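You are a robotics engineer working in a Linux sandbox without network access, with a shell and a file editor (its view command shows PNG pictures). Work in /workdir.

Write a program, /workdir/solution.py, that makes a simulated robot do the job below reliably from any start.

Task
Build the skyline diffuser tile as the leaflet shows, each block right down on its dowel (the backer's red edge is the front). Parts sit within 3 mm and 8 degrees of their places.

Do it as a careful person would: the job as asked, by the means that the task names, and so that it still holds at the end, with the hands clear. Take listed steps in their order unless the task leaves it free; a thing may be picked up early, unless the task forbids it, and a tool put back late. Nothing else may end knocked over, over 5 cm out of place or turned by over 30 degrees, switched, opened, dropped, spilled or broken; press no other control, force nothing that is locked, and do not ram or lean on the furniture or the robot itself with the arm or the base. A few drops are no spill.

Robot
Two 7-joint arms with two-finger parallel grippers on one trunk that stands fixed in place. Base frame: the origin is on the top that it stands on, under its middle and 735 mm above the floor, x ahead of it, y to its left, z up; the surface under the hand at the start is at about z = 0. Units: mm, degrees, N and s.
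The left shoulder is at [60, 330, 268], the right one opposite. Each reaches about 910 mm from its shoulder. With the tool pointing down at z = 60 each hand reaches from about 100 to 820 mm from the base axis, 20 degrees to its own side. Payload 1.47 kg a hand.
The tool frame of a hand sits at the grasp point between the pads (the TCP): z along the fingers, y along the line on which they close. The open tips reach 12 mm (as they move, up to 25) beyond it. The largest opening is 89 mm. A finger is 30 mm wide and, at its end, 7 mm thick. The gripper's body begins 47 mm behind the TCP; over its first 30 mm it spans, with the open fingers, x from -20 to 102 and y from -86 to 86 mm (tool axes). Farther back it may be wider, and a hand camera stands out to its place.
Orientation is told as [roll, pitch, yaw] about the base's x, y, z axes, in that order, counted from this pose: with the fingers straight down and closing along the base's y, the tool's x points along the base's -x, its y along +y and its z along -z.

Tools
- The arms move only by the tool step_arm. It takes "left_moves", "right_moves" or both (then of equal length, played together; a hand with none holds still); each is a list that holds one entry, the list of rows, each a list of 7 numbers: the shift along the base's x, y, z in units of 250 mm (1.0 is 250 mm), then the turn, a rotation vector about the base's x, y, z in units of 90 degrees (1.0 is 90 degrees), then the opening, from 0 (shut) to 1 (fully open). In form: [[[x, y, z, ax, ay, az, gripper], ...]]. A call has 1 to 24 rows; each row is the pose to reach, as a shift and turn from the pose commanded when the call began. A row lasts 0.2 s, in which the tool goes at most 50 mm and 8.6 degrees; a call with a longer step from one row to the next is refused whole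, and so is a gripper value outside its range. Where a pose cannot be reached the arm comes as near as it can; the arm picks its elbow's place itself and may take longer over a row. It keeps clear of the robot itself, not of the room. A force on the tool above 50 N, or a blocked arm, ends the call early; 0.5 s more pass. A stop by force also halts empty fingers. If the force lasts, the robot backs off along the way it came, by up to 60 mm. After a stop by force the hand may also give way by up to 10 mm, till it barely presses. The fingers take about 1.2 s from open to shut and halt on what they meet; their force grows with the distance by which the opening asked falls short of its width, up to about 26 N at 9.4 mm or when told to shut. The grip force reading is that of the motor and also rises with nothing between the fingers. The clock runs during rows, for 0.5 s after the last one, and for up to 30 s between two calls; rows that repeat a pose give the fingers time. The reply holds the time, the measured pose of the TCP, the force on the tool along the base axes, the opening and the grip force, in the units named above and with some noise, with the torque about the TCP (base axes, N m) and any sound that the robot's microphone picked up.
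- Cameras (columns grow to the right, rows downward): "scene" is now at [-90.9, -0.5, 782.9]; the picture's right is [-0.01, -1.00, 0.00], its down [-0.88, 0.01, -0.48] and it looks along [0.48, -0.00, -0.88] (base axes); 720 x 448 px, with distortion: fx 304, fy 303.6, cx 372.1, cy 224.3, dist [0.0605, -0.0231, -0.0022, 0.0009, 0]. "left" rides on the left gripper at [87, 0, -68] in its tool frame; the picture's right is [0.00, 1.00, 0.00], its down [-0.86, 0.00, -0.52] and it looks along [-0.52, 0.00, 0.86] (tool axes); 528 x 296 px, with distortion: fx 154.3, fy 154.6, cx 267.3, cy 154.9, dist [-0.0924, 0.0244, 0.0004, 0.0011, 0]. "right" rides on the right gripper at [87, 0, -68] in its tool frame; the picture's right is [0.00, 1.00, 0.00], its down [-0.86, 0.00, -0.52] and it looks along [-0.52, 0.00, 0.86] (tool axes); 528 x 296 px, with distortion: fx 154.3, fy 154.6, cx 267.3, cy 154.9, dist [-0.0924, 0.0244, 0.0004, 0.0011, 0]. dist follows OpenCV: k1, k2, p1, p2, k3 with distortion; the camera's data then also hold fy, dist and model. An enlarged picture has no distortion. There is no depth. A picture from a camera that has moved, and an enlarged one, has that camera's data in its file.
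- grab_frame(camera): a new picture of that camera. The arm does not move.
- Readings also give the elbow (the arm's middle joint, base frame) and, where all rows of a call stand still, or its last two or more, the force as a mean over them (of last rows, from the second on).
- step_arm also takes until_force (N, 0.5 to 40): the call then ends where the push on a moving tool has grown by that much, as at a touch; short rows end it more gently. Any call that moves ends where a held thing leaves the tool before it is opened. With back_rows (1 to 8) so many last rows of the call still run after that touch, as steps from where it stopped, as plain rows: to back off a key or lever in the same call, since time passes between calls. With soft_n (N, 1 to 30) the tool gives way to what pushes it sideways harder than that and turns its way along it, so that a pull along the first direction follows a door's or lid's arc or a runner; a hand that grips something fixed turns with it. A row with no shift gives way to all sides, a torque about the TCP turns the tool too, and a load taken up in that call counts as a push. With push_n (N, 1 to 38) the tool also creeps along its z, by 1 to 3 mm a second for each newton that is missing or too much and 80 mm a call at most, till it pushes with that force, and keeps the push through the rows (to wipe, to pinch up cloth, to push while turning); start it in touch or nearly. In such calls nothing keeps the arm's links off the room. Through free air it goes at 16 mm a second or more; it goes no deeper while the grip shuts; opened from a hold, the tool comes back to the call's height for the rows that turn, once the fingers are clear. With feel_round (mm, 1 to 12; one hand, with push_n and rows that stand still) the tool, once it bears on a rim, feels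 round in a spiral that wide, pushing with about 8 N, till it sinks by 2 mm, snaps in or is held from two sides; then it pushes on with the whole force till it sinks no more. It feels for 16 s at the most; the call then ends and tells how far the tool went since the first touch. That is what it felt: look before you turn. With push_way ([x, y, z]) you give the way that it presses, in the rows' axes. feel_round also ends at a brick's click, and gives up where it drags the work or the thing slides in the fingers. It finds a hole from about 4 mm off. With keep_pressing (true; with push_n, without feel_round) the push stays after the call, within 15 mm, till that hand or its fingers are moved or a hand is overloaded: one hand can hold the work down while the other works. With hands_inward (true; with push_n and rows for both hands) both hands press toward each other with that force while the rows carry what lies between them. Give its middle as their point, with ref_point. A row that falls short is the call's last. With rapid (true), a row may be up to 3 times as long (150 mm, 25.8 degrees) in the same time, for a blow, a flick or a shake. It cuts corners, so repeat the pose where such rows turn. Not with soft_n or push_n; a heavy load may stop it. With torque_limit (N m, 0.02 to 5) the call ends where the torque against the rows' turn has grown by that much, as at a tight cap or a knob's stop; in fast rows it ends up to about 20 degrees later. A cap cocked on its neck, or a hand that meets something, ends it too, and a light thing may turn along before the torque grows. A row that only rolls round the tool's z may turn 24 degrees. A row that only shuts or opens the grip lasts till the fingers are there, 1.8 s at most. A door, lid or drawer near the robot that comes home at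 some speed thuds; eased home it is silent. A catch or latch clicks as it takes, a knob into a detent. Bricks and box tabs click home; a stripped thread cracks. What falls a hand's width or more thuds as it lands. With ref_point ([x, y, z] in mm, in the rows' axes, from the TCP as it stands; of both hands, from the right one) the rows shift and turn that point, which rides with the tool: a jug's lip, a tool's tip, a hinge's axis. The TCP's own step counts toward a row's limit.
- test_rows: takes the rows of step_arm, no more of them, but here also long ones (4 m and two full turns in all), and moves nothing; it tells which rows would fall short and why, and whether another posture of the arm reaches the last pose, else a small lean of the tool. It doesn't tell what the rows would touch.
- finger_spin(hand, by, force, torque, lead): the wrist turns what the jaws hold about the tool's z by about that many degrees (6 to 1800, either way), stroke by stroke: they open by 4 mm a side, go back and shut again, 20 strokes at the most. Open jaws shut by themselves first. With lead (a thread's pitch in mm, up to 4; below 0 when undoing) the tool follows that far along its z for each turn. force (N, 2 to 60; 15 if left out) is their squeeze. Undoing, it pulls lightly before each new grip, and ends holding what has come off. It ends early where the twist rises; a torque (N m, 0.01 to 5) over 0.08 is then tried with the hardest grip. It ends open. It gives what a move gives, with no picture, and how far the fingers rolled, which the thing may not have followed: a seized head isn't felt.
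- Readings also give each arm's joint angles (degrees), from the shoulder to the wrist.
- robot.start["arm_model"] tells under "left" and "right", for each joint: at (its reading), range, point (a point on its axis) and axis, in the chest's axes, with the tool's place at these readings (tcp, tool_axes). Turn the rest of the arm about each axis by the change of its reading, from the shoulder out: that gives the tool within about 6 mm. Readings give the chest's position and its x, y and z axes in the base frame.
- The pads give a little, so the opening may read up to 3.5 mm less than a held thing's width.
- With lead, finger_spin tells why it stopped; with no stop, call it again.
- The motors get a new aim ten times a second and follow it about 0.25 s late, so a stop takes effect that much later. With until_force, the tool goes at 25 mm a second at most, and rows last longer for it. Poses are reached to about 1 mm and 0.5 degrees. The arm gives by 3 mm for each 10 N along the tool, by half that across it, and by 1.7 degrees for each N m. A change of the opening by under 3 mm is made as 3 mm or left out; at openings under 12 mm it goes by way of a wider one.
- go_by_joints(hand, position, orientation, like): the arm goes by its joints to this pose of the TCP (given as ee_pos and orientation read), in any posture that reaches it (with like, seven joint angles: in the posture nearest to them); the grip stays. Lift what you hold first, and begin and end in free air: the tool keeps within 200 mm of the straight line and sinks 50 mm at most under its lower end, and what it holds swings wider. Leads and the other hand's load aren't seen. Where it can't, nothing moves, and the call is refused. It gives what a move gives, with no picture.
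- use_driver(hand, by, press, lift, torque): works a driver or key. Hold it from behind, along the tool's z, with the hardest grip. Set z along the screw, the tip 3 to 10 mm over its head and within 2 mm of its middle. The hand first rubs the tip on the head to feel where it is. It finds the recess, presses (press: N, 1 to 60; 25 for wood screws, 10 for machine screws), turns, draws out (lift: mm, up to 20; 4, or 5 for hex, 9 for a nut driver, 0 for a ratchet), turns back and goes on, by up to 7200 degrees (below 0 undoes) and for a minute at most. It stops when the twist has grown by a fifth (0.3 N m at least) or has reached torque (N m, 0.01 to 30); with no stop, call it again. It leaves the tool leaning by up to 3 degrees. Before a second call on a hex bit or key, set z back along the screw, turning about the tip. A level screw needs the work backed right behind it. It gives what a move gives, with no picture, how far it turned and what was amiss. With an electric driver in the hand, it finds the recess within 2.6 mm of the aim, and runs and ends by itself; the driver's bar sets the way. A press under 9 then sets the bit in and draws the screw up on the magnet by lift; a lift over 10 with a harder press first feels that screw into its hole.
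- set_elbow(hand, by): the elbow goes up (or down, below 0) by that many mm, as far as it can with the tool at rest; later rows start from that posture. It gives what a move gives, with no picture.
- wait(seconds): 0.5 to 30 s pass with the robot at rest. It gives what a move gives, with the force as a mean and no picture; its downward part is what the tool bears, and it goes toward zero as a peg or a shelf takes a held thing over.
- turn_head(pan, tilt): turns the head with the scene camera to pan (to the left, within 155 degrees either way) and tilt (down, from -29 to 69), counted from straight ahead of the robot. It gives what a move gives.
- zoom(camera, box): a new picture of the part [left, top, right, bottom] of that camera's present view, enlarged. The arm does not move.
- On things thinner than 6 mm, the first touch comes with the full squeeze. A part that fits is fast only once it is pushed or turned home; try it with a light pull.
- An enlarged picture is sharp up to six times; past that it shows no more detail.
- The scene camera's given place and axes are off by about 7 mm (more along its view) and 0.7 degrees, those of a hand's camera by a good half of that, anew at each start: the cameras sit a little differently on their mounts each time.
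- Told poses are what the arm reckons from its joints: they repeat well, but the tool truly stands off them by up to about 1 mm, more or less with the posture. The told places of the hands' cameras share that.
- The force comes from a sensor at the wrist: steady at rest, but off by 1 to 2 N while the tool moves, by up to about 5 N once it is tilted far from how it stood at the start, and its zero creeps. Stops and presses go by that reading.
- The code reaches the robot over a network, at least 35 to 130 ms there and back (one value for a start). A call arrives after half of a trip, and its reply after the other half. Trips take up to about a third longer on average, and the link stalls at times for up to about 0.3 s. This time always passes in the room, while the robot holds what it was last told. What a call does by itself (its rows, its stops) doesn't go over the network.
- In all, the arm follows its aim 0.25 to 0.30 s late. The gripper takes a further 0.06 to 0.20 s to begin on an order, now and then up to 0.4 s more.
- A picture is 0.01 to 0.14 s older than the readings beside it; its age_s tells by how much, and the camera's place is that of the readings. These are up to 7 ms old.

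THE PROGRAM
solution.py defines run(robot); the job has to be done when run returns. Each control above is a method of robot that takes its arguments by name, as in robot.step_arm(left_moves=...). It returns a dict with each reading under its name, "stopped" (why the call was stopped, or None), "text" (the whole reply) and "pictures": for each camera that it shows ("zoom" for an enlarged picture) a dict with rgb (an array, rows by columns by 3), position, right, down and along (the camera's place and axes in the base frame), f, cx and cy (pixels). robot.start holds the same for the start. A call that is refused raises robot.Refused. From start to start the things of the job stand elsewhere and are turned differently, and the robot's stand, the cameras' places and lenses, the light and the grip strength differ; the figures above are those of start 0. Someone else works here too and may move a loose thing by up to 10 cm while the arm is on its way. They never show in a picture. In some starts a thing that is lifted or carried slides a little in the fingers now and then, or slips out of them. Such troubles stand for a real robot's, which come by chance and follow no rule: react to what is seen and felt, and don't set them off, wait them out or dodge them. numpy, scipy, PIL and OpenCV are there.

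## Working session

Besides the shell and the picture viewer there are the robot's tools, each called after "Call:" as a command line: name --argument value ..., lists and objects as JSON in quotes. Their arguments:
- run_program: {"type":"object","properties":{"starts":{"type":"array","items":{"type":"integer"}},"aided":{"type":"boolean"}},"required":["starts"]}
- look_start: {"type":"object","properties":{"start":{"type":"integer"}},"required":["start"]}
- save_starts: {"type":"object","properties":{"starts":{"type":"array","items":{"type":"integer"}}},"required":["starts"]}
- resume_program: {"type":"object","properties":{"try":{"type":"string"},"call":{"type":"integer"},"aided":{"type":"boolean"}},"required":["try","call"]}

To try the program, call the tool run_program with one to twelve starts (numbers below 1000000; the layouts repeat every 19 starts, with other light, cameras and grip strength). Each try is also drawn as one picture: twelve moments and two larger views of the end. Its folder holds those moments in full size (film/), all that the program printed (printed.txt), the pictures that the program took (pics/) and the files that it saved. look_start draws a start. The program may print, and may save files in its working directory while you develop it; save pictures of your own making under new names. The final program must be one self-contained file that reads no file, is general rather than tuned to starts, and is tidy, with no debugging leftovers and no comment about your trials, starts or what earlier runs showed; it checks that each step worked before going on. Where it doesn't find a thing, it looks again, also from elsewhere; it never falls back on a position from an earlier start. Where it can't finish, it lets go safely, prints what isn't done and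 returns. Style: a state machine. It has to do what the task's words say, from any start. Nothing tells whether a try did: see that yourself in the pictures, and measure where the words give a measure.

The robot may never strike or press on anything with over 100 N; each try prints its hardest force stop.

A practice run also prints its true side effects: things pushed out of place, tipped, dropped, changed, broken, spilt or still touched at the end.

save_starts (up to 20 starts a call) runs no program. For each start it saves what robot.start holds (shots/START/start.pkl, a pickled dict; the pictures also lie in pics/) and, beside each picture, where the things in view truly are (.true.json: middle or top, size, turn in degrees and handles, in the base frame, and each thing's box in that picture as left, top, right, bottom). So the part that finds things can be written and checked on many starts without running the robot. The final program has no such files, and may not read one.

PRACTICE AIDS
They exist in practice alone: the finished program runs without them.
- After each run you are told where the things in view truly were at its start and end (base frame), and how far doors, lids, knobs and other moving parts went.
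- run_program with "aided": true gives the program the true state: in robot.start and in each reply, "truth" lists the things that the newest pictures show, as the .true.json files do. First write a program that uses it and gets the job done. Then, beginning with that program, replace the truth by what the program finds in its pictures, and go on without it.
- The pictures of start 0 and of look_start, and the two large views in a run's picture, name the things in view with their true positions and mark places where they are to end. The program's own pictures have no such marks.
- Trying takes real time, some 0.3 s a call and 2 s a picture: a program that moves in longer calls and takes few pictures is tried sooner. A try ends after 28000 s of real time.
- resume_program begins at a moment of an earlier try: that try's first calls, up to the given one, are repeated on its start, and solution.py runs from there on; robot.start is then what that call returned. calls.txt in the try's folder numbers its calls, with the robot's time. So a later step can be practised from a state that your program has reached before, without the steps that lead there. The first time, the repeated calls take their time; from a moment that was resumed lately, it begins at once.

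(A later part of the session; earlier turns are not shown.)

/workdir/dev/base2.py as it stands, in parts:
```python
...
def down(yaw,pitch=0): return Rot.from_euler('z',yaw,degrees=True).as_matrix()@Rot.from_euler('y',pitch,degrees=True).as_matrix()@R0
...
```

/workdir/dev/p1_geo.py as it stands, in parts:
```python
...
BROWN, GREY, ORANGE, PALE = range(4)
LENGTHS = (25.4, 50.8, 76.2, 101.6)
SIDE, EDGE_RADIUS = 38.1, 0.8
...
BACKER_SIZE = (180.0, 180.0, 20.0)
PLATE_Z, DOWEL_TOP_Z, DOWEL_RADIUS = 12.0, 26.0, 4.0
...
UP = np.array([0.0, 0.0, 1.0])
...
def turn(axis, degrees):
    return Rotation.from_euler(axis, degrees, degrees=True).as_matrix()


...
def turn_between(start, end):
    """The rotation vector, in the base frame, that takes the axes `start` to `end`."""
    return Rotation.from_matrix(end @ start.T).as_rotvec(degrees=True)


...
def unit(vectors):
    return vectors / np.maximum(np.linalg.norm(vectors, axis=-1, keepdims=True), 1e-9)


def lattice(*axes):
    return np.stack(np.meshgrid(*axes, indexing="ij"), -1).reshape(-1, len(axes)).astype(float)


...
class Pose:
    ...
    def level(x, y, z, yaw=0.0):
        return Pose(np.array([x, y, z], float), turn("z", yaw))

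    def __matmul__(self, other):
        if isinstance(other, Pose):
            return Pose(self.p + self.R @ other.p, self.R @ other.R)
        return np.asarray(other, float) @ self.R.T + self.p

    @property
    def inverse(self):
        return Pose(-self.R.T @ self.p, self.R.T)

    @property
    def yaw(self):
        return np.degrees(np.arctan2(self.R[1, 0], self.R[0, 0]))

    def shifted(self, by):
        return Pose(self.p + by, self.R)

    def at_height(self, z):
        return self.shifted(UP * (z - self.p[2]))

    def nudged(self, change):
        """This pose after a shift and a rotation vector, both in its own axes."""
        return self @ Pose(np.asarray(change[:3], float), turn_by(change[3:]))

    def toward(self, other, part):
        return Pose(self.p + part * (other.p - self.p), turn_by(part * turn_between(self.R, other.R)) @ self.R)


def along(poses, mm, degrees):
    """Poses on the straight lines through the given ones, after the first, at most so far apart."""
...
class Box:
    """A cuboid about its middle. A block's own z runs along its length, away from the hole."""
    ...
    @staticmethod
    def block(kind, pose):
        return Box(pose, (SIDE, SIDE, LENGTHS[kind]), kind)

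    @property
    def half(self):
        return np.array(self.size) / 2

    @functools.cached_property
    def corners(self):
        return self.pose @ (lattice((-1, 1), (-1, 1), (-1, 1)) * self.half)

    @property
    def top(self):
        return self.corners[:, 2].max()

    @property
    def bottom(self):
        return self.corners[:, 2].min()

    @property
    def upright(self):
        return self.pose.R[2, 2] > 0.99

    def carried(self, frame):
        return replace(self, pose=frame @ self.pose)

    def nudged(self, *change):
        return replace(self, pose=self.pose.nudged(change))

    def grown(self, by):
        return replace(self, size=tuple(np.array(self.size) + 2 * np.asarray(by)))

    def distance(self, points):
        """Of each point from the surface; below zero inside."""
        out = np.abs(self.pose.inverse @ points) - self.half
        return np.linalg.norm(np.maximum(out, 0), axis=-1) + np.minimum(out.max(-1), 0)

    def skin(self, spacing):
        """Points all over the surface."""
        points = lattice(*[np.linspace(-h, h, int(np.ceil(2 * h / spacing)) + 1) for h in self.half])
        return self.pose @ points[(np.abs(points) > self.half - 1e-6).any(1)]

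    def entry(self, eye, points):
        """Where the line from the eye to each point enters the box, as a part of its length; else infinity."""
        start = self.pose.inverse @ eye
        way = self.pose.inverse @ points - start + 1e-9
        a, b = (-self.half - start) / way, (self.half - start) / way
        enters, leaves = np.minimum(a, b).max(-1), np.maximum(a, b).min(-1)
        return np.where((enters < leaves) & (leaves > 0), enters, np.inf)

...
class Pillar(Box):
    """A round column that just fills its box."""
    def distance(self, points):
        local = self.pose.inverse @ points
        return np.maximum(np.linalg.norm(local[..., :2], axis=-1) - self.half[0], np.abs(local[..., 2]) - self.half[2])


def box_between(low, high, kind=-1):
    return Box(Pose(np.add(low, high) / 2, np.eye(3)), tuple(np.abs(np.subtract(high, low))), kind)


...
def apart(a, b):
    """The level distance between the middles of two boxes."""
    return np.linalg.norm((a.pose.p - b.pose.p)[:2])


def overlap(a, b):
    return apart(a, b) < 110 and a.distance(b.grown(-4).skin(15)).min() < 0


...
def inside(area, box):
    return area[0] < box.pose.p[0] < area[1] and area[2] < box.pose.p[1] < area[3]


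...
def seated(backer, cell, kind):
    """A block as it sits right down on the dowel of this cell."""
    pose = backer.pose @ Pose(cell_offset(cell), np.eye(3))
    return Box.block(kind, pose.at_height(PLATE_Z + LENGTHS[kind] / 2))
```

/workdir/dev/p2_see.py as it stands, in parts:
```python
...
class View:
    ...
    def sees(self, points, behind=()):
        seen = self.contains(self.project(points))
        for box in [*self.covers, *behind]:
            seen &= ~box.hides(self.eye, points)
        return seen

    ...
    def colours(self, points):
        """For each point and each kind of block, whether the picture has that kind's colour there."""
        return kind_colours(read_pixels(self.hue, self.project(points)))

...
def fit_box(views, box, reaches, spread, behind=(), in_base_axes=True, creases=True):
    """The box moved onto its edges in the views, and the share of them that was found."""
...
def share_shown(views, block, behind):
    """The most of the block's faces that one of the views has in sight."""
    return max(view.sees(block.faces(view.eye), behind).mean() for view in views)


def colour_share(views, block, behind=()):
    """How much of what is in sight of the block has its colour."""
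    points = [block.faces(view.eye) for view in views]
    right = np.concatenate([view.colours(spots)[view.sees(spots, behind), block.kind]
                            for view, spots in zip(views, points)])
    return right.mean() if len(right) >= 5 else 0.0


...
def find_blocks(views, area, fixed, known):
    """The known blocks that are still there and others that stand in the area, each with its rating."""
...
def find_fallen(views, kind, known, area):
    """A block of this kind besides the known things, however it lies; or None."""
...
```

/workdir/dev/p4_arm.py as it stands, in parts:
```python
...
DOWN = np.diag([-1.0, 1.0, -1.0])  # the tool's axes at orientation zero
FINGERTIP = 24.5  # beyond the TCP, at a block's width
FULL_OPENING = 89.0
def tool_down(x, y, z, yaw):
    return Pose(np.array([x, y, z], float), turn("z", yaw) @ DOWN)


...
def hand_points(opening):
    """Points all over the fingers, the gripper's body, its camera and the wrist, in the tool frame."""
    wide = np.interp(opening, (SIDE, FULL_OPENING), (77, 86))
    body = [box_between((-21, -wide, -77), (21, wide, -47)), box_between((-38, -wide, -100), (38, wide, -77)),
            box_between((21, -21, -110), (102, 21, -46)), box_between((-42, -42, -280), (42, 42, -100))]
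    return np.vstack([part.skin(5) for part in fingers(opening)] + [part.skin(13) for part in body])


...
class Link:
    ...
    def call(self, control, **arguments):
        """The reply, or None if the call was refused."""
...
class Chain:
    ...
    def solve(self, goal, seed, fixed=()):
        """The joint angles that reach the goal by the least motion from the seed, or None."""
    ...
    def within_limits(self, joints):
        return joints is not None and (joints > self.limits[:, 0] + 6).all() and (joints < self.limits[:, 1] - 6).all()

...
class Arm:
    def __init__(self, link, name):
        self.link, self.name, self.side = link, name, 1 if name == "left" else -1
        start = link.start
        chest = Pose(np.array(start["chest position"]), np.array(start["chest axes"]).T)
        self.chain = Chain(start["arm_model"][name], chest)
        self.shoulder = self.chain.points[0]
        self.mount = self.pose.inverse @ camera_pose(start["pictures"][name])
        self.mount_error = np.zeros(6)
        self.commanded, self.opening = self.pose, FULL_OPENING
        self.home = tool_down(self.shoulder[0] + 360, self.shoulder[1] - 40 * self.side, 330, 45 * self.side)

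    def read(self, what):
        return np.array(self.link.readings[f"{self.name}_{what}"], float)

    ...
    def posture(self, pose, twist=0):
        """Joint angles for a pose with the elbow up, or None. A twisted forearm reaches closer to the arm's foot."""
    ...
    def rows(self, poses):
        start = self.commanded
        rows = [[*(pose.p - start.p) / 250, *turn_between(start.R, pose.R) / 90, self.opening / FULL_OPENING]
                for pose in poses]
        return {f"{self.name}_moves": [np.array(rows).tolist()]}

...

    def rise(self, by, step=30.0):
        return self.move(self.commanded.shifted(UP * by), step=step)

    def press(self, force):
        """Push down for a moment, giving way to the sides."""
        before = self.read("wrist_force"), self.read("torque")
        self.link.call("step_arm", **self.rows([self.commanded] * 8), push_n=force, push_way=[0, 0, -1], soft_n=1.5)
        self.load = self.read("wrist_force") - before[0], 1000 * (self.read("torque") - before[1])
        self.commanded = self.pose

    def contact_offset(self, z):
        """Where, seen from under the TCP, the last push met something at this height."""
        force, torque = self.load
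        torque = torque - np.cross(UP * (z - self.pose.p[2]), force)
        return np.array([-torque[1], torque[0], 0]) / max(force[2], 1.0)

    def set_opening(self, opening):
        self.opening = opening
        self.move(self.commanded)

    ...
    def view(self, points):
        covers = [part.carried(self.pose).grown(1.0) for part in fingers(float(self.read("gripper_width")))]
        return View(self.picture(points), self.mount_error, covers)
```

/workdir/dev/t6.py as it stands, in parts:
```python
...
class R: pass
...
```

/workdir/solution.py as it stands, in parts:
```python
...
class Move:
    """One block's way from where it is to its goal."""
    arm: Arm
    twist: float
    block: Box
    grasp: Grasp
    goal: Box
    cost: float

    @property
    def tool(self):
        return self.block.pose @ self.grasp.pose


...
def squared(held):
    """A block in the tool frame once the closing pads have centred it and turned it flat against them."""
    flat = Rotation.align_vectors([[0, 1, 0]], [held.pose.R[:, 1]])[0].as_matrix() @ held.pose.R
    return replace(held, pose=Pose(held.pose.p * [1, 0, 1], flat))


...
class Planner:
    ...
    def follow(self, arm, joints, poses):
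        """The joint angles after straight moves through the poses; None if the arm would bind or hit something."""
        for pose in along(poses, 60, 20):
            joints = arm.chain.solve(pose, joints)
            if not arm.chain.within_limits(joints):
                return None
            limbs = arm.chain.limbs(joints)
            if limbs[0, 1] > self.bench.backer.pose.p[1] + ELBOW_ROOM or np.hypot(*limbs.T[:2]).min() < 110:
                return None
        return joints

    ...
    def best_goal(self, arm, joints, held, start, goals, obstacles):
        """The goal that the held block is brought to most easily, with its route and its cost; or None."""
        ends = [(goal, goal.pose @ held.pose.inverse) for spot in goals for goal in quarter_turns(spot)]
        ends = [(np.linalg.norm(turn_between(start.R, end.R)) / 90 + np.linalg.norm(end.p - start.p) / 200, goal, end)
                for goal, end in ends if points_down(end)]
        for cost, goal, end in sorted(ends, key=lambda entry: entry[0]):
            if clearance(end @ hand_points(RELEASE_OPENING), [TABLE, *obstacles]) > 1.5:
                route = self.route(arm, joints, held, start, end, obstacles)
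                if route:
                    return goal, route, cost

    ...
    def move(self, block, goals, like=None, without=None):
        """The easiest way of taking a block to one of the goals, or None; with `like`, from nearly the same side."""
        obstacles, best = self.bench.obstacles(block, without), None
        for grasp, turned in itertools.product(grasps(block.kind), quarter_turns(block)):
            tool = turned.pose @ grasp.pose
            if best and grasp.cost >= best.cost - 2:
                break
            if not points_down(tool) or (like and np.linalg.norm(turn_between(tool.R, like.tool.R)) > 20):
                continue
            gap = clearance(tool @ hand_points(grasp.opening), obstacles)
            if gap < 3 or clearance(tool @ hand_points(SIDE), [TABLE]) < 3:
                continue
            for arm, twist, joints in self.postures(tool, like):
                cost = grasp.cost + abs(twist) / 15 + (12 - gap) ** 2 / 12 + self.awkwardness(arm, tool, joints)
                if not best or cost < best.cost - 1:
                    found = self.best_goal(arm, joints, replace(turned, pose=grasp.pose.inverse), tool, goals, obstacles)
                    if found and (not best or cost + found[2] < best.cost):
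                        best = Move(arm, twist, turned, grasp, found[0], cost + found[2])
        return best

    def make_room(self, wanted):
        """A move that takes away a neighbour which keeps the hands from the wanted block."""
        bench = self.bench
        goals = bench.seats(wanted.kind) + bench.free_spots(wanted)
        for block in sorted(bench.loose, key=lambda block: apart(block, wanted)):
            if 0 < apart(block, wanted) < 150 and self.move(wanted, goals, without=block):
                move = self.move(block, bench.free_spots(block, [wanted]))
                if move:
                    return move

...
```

```bash
cd /workdir/dev && python3 - <<'E'
s=open('p1_geo.py').read()
s=s.replace('''    return apart(a, b) < 110 and a.distance(b.grown(-4).skin(15)).min() < 0''','''    return a.distance(b.pose.p) < 60 and a.distance(b.grown(-4).skin(15)).min() < 0''')
s=s.replace('''    @property
    def top(self):
        return self.corners[:, 2].max()

    @property
    def bottom(self):
        return self.corners[:, 2].min()
''','''    @functools.cached_property
    def bounds(self):
        return self.corners.min(0), self.corners.max(0)

    @property
    def bottom(self):
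        return self.bounds[0][2]

    @property
    def top(self):
        return self.bounds[1][2]
''')
open('p1_geo.py','w').write(s)

s=open('p4_arm.py').read()
s=s.replace('''self.home = tool_down(self.shoulder[0] + 360, self.shoulder[1] - 40 * self.side, 330, 45 * self.side)''','''self.home = tool_down(self.shoulder[0] + 320, self.shoulder[1], 540, 45 * self.side)
        self.backer = None  # as this arm's own readings place it''')
a=s.index('    def rise'); b=s.index('    def set_opening')
s=s[:a]+'''    def rise(self, by, step=30.0):
        return self.move(self.commanded.shifted(UP * by), step=step)

    def feel_down(self, z, step=2.5):
        """Go down slowly to this height; tells whether the way was free."""
        return self.move(self.commanded.at_height(z), step=step, until_force=4)

    def press(self, push, z):
        """Push down for a moment, giving way to the sides; tells which way from the TCP the push met height z."""
        before = self.read("wrist_force"), self.read("torque")
        self.link.call("step_arm", **self.rows([self.commanded] * 8), push_n=push, push_way=[0, 0, -1], soft_n=1.5)
        self.commanded = self.pose
        force = self.read("wrist_force") - before[0]
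        torque = 1000 * (self.read("torque") - before[1]) - np.cross(UP * (z - self.pose.p[2]), force)
        return np.array([-torque[1], torque[0], 0]) / max(force[2], 1.0)

'''+s[b:]
open('p4_arm.py','w').write(s)
E
cat > p5_bench.py <<'E'


# ---------------------------------------------------------------- what is known of the table

TRUNK = [Pillar(Pose.level(0, 0, 30), (110, 110, 60)), box_between((-60, -25, 0), (28, 25, 300))]
WORK_AREA = (-600, 355, -535, 570)  # from the backer's middle; beyond it are walls and other kits


class Bench:
    """The backer, the leaflet with its plan, the blocks that are set and those that are still loose."""

    def __init__(self, arms):
        self.arm_feet = [Pillar(Pose.level(*arm.shoulder[:2], 165), (130, 130, 330)) for arm in arms]
        self.backer = self.leaflet = self.plan = None
        self.placed, self.loose = {}, []
        self.taken_spots = []  # of the table, where a block was to be set down but met something

    @property
    def furniture(self):
        stand = [self.leaflet.nudged(45, 0, 0, 0, 0, 0).grown((50, 5, 5))] if self.leaflet else []
        return [*stand, *TRUNK, *self.arm_feet]

    @property
    def fixed(self):
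        return [self.backer, *self.furniture, *self.placed.values()]

    @property
    def backer_parts(self):
        """The plate and the four rims, each with the kind of block that it is coloured like."""
        edge, frame = BACKER_SIZE[0] / 2, self.backer.pose.at_height(0)
        rim = box_between((edge - 8, -edge, 0), (edge, edge, BACKER_SIZE[2]), ORANGE)
        parts = [rim.carried(Pose.level(0, 0, 0, yaw)) for yaw in (0, 90, 180, 270)]
        return [part.carried(frame) for part in (*parts, box_between((-edge, -edge, 0), (edge, edge, PLATE_Z), PALE))]

    def obstacles(self, *but):
        """All that a hand has to keep clear of."""
        _, back, right, left = WORK_AREA
        limits = [box_between((back, -999, 0), (999, 999, 999)), box_between((-999, left, 0), (999, 999, 999)),
                  box_between((-999, -999, 0), (999, right, 280))]
        limits = [box.carried(Pose.level(*self.backer.pose.p[:2], 0)) for box in limits]
        dowels = [Pillar(seated(self.backer, cell, BROWN).pose.at_height(DOWEL_TOP_Z / 2), (8, 8, DOWEL_TOP_Z))
                  for cell in CELLS if cell not in self.placed]
        return [box for box in self.fixed + self.loose + dowels + limits if box not in but]

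    def open_cells(self, kind):
        return [cell for cell in CELLS if self.plan[cell] == kind and cell not in self.placed]

    def seats(self, kind):
        """The open seats for this kind that no loose block lies over."""
        seats = [seated(self.backer, cell, kind) for cell in self.open_cells(kind)]
        return [seat for seat in seats if not any(overlap(seat.grown((6, 6, 200)), block) for block in self.loose)]

    def cell_under(self, block):
        """The cell that a block stands on; None if it is elsewhere."""
        return next((cell for cell in CELLS if apart(seated(self.backer, cell, BROWN), block) < 10), None)

    @property
    def step(self):
        """The kind of block that the leaflet asks for now; None when the tile is full."""
        return next((kind for kind in range(4) if self.open_cells(kind)), None)

    def missing(self, *kinds):
        """How many blocks of these kinds are neither set nor known to lie anywhere."""
        return sum(max(0, len(self.open_cells(kind)) - sum(block.kind == kind for block in self.loose))
                   for kind in kinds or range(4))

    def take(self, block):
        """Forget a block where it is, be it loose or set."""
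        self.loose = [other for other in self.loose if not overlap(other, block)]
        self.placed = {cell: other for cell, other in self.placed.items() if not overlap(other, block)}

    def add(self, block):
        """Note a block: as set if it sits right in one of its seats, else as loose."""
        cell = self.cell_under(block)
        seat = cell in self.open_cells(block.kind) and seated(self.backer, cell, block.kind)
        if seat and np.abs(seat.distance(block.corners)).max() < 3:
            self.placed[cell] = seat
        else:
            self.loose.append(block)

    def update(self, views, area):
        """Take in what the views show of the loose blocks in the area; returns those that they show."""
        known = [block for block in self.loose if inside(area, block)]
        found = [block for block, score in find_blocks(views, area, self.fixed, known)
                 if score > 0.72 or any(old.kind == block.kind and overlap(old, block) for old in known)]
        unseen = [old for old in self.loose if not any(overlap(old, block) for block in found)]
        gone = [old for old in unseen if old in known and share_shown(views, old, self.fixed + found) > 0.8
                and (len(views) > 1 or colour_share(views, old) < 0.5)]
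        self.loose = found + [old for old in unseen if old not in gone]
        return found

    def add_fallen(self, views, area):
        """Look in the views for the missing blocks, however they lie; returns those that are found."""
        found = []
        for kind in range(4):
            while self.missing(kind):
                known = [*self.backer_parts, *self.furniture, *self.placed.values(), *self.loose]
                block = find_fallen(views, kind, known, area)
                if not block:
                    break
                self.add(block)
                found.append(block)
        return [block for block in found if block in self.loose]

    def is_set(self, views, cell):
        """Whether the views show the block of this cell down in its seat."""
        seat = self.placed[cell]
        others = [box.grown(-0.5) for box in [*self.placed.values(), *self.loose] if box is not seat]
        top = seat.pose @ lattice((-12, 0, 12), (-12, 0, 12), [seat.half[2]])
        right = np.concatenate([view.colours(top)[view.sees(top, others), seat.kind] for view in views])
        block, support = fit_box(views, seat, (3, 2, 1), (0.7, 0.7, 4, 0, 0, 3), others)
        return len(right) < 5 or (right.mean() > 0.4 and (support < 0.5 or block.bottom < PLATE_Z + 4))

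    def search_places(self, first):
        """Places that together cover the table, from this one outward."""
        places = lattice((130, 320, 500), self.backer.pose.p[1] + np.array([-340, -115, 115, 340]), [0])
        return [first * [1, 1, 0], *sorted(places, key=lambda place: np.linalg.norm(place - first))]

    def free_spots(self, block, away_from=(), lying=False):
        """A few poses for the block on open table, the best first."""
        x, y = self.backer.pose.p[:2]
        spots = lattice(np.arange(170, x + 140, 25), np.arange(y - 350, y + 351, 25), [10])
        others = [box for box in self.fixed + self.loose + self.taken_spots if box is not block]
        room = np.min([box.distance(spots) for box in others] + [self.backer.distance(spots) - 15]
                      + [box.distance(spots) - 50 for box in away_from]
                      + [box.distance(spots) - 130 for box in self.arm_feet], axis=0)
        merit = np.minimum(room, 90) - np.linalg.norm(spots - block.pose.p, axis=1) / 10
        merit[room < (25 + block.half[2] if lying else 45)] = -np.inf
        poses = []
        while len(poses) < 12 and np.isfinite(merit.max()):
            spot = spots[merit.argmax()]
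            merit[np.linalg.norm(spots - spot, axis=1) < 60] = -np.inf
            poses += [Pose.level(*spot[:2], SIDE / 2, yaw).nudged([0, 0, 0, 0, 90, 0]) if lying else
                      Pose.level(*spot[:2], block.half[2], yaw) for yaw in ((0, 90, 180, 270) if lying else (0, 30, 60))]
        return [Box.block(block.kind, pose) for pose in poses]
E
cat > p6_plan.py <<'E'


# ---------------------------------------------------------------- planning a pick and its placing

LOOK_Z = 300.0  # of the TCP while a hand looks down or goes by its joints
RELEASE_OPENING = SIDE + 7
CARRY_GAP = 16.0
ELBOW_ROOM = 480.0  # to the left of the backer's middle, where the table meets a wall
LEANS = range(-165, 181, 15)


@dataclass(frozen=True, eq=False)
class Grasp:
    pose: Pose  # of the tool in the block's axes
    opening: float
    cost: float


@dataclass(frozen=True, eq=False)
class Move:
    """One block's way from where it is to its goal."""
    arm: Arm
    twist: float
    block: Box
    grasp: Grasp
    way_in: list  # tool poses: looking down at the block, over it, near it, round it
    route: list  # tool poses from there to over the goal
    goal: Box
    cost: float

    @property
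    def tool(self):
        return self.way_in[-1]


@functools.lru_cache
def grasps(kind, lean):
    """Grips across a block by a tool that leans so far from the block's axis, the best first."""
    block, axes = Box.block(kind, Pose.level(0, 0, 0)), turn("y", lean) @ DOWN
    pad = lattice(np.arange(-13.5, 15, 3), [0], FINGERTIP - np.arange(1.5, 21, 3))
    body = hand_points(SIDE)[hand_points(SIDE)[:, 2] < -45]
    depths = np.r_[-1, 4, 11, np.arange(LENGTHS[kind] - 4, 14, -12)]
    found = []
    for aside, depth in itertools.product((0, 8, -8, 15, -15), depths):
        pose = Pose([aside, 0, block.half[2] - depth] - (FINGERTIP - 10) * axes[:, 2], axes)
        hold = (block.distance(pose @ pad) < 0).mean()
        if hold > 0.4 and block.distance(pose @ body).min() > 6:
            cost = 4.2 * (1 - hold) + abs(aside) / 15 + max(depth - 11, 0) / 30
            found += [Grasp(pose, 52, cost), Grasp(pose, 45, cost + 1.5)]
    return sorted(found, key=lambda grasp: grasp.cost)


def clearance(points, obstacles, enough=12.0):
    """The least distance of the points from the table and the obstacles, up to what is enough."""
    low, high = points.min(0), points.max(0)
    enough = min(enough, low[2])
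    for box in obstacles:
        if enough > 0 and (box.bounds[0] < high + enough).all() and (box.bounds[1] > low - enough).all():
            enough = min(enough, box.distance(points).min())
    return enough


def quarter_turns(block):
    return [block.nudged(0, 0, 0, 0, 0, yaw) for yaw in (0, 90, 180, 270)]


def squared(held):
    """A block in the tool frame once the closing pads have centred it and turned it flat against them."""
    flat = Rotation.align_vectors([[0, 1, 0]], [held.pose.R[:, 1]])[0].as_matrix() @ held.pose.R
    return replace(held, pose=Pose(held.pose.p * [1, 0, 1], flat))


def tilt_cost(axes):
    """Grows as a tool with these axes leans; infinite where it leans too far."""
    tilt = np.degrees(np.arccos(min(-axes[2, 2], 1.0)))
    return tilt / 12 + tilt ** 2 / 600 if tilt < 63 and abs(axes[2, 1]) < 0.72 else np.inf


def way_in(block, tool, obstacles):
    """Tool poses from the look at a block down to the grip; the last stretch runs along the pads."""
    closing = tool.R[:, 1]
    look = tool_down(*block.pose.p[:2], LOOK_Z, np.degrees(np.arctan2(-closing[0], closing[1])))
    near = tool.shifted(35 * unit(UP - closing[2] * closing))
    tops = max(box.top for box in [block, *obstacles] if box.kind >= 0 and apart(box, block) < 200)
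    lowest = (near @ hand_points(SIDE))[:, 2].min()
    return [look, near.shifted(UP * max(tops + 20 - lowest, 0)), near, tool]


class Planner:
    def __init__(self, bench, arms):
        self.bench, self.arms = bench, arms
        self.failures = []  # moves whose grip did not work out

    def has_failed(self, arm, twist, tool):
        return any(arm is move.arm and twist == move.twist and np.linalg.norm(tool.p - move.tool.p) < 15
                   and np.linalg.norm(turn_between(tool.R, move.tool.R)) < 8 for move in self.failures)

    def lookout(self, point, heading, distance):
        """An arm and a tool pose whose camera looks at the point along this heading, from so far; or None."""
        obstacles = self.bench.obstacles()
        for off, arm in itertools.product((0, 20, -20), sorted(self.arms, key=lambda arm: -arm.side * point[1])):
            place = point + turn("z", heading + off)[:, 0] * (arm.mount.p[0] - distance)
            tool = tool_down(*place[:2], LOOK_Z, heading + off)
            joints = arm.posture(tool)
            if (joints is not None and self.has_room(arm, joints, obstacles)
                    and clearance(tool @ hand_points(FULL_OPENING), obstacles) > 10):
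                return arm, tool

    def has_room(self, arm, joints, obstacles):
        """Whether the forearm is clear of the wall, the trunk and what stands on the table."""
        limbs = arm.chain.limbs(joints)
        return (limbs[0, 1] < self.bench.backer.pose.p[1] + ELBOW_ROOM and np.hypot(*limbs.T[:2]).min() > 110
                and clearance(limbs, [box for box in obstacles if box not in self.bench.arm_feet], 60) == 60)

    def follow(self, arm, joints, poses, obstacles):
        """The joint angles after straight moves through the poses; None if the arm would bind or hit something."""
        for pose in along(poses, 60, 20):
            joints = arm.chain.solve(pose, joints)
            if not arm.chain.within_limits(joints) or not self.has_room(arm, joints, obstacles):
                return None
        return joints

    def awkwardness(self, arm, tool, joints):
        """Grows as the hand or the elbow reaches far out, and as the arm is stretched or folded."""
        middle = self.bench.backer.pose.p
        hand, elbow = tool @ hand_points(SIDE)[::7] - middle, arm.chain.limbs(joints)[0] - middle
        beyond = [np.abs(hand[:, 1]).max() - 430, hand[:, 0].max() - 250, 2 * (elbow[1] - ELBOW_ROOM + 40),
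                  2 * (90 - joints[3]), 4 * (joints[3] - 163), -arm.side * tool.p[1] / 4]
        return np.maximum(beyond, 0).sum() / 15

    def route(self, arm, joints, held, start, end, obstacles):
        """Tool poses that lift a held block (in the tool frame) clear, take it across and end over `end`; or None."""
        load = np.vstack([hand_points(SIDE)[::7], held.skin(20)])
        hang = max(pose.p[2] - (pose @ load)[:, 2].min() for pose in [start, *along([start, end], 1000, 10)])
        least = max(start.p[2] + 15, end.p[2] + 15, hang + (max(LENGTHS) if self.bench.missing() > 1 else 0) + 20)
        halfway = start.toward(end, 0.5).R
        for corner in ([], [[end.p[0], start.p[1], 0]], [[start.p[0], end.p[1], 0]]):
            stops = [start, *[Pose(np.array(place), halfway) for place in corner], end]
            path = along(stops, 25, 8)
            heights = (z for z in np.arange(least, hang + 200, 13)
                       if all(clearance(pose.at_height(z) @ load, obstacles, CARRY_GAP) == CARRY_GAP for pose in path))
            for z in itertools.islice(heights, 0, 5, 4):
                route = [pose.at_height(z) for pose in stops]
                if self.follow(arm, joints, [start, *route, end], obstacles) is not None:
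                    return route

    def ends(self, held, start, goals, obstacles):
        """The goals where the hand has room to let go, each after its cost and the tool's pose; the easiest first."""
        ends = [(goal.pose @ held.pose.inverse, goal) for goal in goals]
        ends = [(tilt_cost(end.R) + np.linalg.norm(turn_between(start.R, end.R)) / 90
                 + np.linalg.norm(end.p - start.p) / 200, end, goal)
                for end, goal in ends if tilt_cost(end.R) < np.inf and clearance(end @ hand_points(SIDE), []) > 3]
        for cost, end, goal in sorted(ends, key=lambda entry: entry[0]):
            if clearance(end @ hand_points(RELEASE_OPENING), obstacles) > 1.5:
                yield cost, end, goal

    def best_goal(self, arm, joints, held, start, goals, obstacles):
        """The goal that the held block is brought to most easily, with its route and its cost; or None."""
        for cost, end, goal in itertools.islice(self.ends(held, start, goals, obstacles), 12):
            route = self.route(arm, joints, held, start, end, obstacles)
            if route:
                return goal, route, cost

    def grips(self, block, goals, obstacles, like):
        """For each side from which the hand can take the block, the best grasp that suits one of the goals."""
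        sides = [(tilt_cost(turned.pose.R @ turn("y", lean) @ DOWN), turned, lean)
                 for turned in quarter_turns(block) for lean in LEANS]
        for cost, turned, lean in sorted((side for side in sides if side[0] < np.inf), key=lambda side: side[0]):
            axes = turn("y", lean) @ DOWN
            facing = [goal for goal in goals if tilt_cost(goal.pose.R @ axes) < np.inf]
            if not facing or (like and np.linalg.norm(turn_between(turned.pose.R @ axes, like.tool.R)) > 20):
                continue
            for grasp in grasps(block.kind, lean):
                tool = turned.pose @ grasp.pose
                gap = clearance(tool @ hand_points(grasp.opening), obstacles)
                if gap > 3.5 and any(self.ends(replace(turned, pose=grasp.pose.inverse), tool, facing, obstacles)):
                    yield cost, cost + grasp.cost + (12 - gap) ** 2 / 12, turned, grasp
                    break

    def postures(self, way, obstacles, like):
        """Each arm and twist with which the tool can come down this way, and the joint angles at its end."""
        for arm, twist in [(like.arm, like.twist)] if like else itertools.product(self.arms, (0, 150, -150)):
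            if self.has_failed(arm, twist, way[-1]) or (twist and np.linalg.norm((way[-1].p - arm.shoulder)[:2]) > 220):
                continue
            joints = arm.posture(way[0], twist)
            joints = None if joints is None else self.follow(arm, joints, way, obstacles)
            if joints is not None:
                yield arm, twist, joints

    def move(self, block, goals, like=None, without=None):
        """The easiest way of taking a block to one of the goals, or None; with `like`, from nearly the same side."""
        obstacles, best = self.bench.obstacles(block, without), None
        goals = [turned for goal in goals for turned in quarter_turns(goal)]
        for least, grip_cost, turned, grasp in self.grips(block, goals, obstacles, like):
            if best and least >= best.cost - 3:
                break
            way, held = way_in(block, turned.pose @ grasp.pose, obstacles), replace(turned, pose=grasp.pose.inverse)
            if any(clearance(pose @ hand_points(grasp.opening), obstacles) < 3 for pose in along(way, 25, 15)):
                continue
            for arm, twist, joints in self.postures(way, obstacles, like):
                cost = grip_cost + abs(twist) / 15 + self.awkwardness(arm, way[-1], joints)
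                if not best or cost < best.cost - 1:
                    goal, route, more = self.best_goal(arm, joints, held, way[-1], goals, obstacles) or (None, None, 0)
                    if goal and (not best or cost + more < best.cost):
                        best = Move(arm, twist, turned, grasp, way, route, goal, cost + more)
        return best

    def move_aside(self, block, away_from=(), without=None):
        """A move to open table that stands the block up, or else lays it down."""
        return (self.move(block, self.bench.free_spots(block, away_from), without=without)
                or self.move(block, self.bench.free_spots(block, away_from, lying=True), without=without))

    def make_room(self, wanted):
        """A move that takes away a neighbour which keeps the hands from the wanted block."""
        bench = self.bench
        neighbours = [block for block in [*bench.loose, *bench.placed.values()] if 0 < apart(block, wanted) < 150]
        neighbours.sort(key=lambda block: (block not in bench.loose, apart(block, wanted)))
        moves = (self.move_aside(block, [wanted]) for block in neighbours if self.move_aside(wanted, without=block))
        first = (self.move_aside(block, [wanted]) for block in neighbours if block in bench.loose)
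        return next(filter(None, itertools.chain(moves, first)), None)

    def next_move(self, busy_arm):
        """Clear the tile of what fell on it; then a block of the present step goes to its seat, or on the way there."""
        bench = self.bench
        on_tile = [block for block in bench.loose if bench.backer.distance(block.skin(15) * [1, 1, 0]).min() < 1]
        blocks = [block for block in bench.loose if block.kind == bench.step]
        for block in on_tile:
            move = self.move_aside(block)
            if move:
                return move
        direct = filter(None, (self.move(block, bench.seats(block.kind)) for block in blocks if block.upright))
        move = min(direct, key=lambda move: move.cost + 2 * (move.arm is not busy_arm), default=None)
        for block in blocks + on_tile:
            move = move or self.move_aside(block) or self.make_room(block)
        return move
E
cat t6.py
```

```text
from lib import *
class R: pass
import sys
for lay in map(int,sys.argv[1:]):
    r=R(); r.start=pickle.load(open(f'../shots/{lay}/start.pkl','rb')); link=Link(r); arms=[Arm(link,'left'),Arm(link,'right')]
    T=truth(lay); C=np.mean([t.pose.p for t in T],0); b=Bench(arms); P=Planner(b,arms)
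    b.backer=backer_at(C[0]+10,C[1],-6.5); b.leaflet=leaflet_at(C[0]+190,C[1]-20,-4,30); b.plan=PLAN; b.loose=T
    out=[]; t0=time.time(); m=None; n=0
    while b.step is not None and n<24:
        n+=1; m=P.next_move(m and m.arm)
        if not m:
            t=[t for t in b.loose if t.kind==b.step][0]; out.append(f'FAIL{t.kind}{t.pose.p[:2]}'); b.loose.remove(t); c=b.open_cells(t.kind)[0]; b.placed[c]=seated(b.backer,c,t.kind); continue
        b.loose=[t for t in b.loose if apart(t,m.block)>1]; c=b.cell_under(m.goal)
        if c: b.placed[c]=m.goal
        else: b.loose.append(m.goal)
        if m.cost>12 or not c: out.append(f'{m.arm.name[0]}{m.twist or ""}k{m.block.kind}{m.block.pose.p[:2].round()} c{m.cost:.1f} tilt{np.degrees(np.arccos(-m.tool.R[2,2])):.0f}'+('' if c else f' ASIDE{m.goal.pose.p[:2].round()}'))
    print(lay,round(time.time()-t0),out,flush=True)
```

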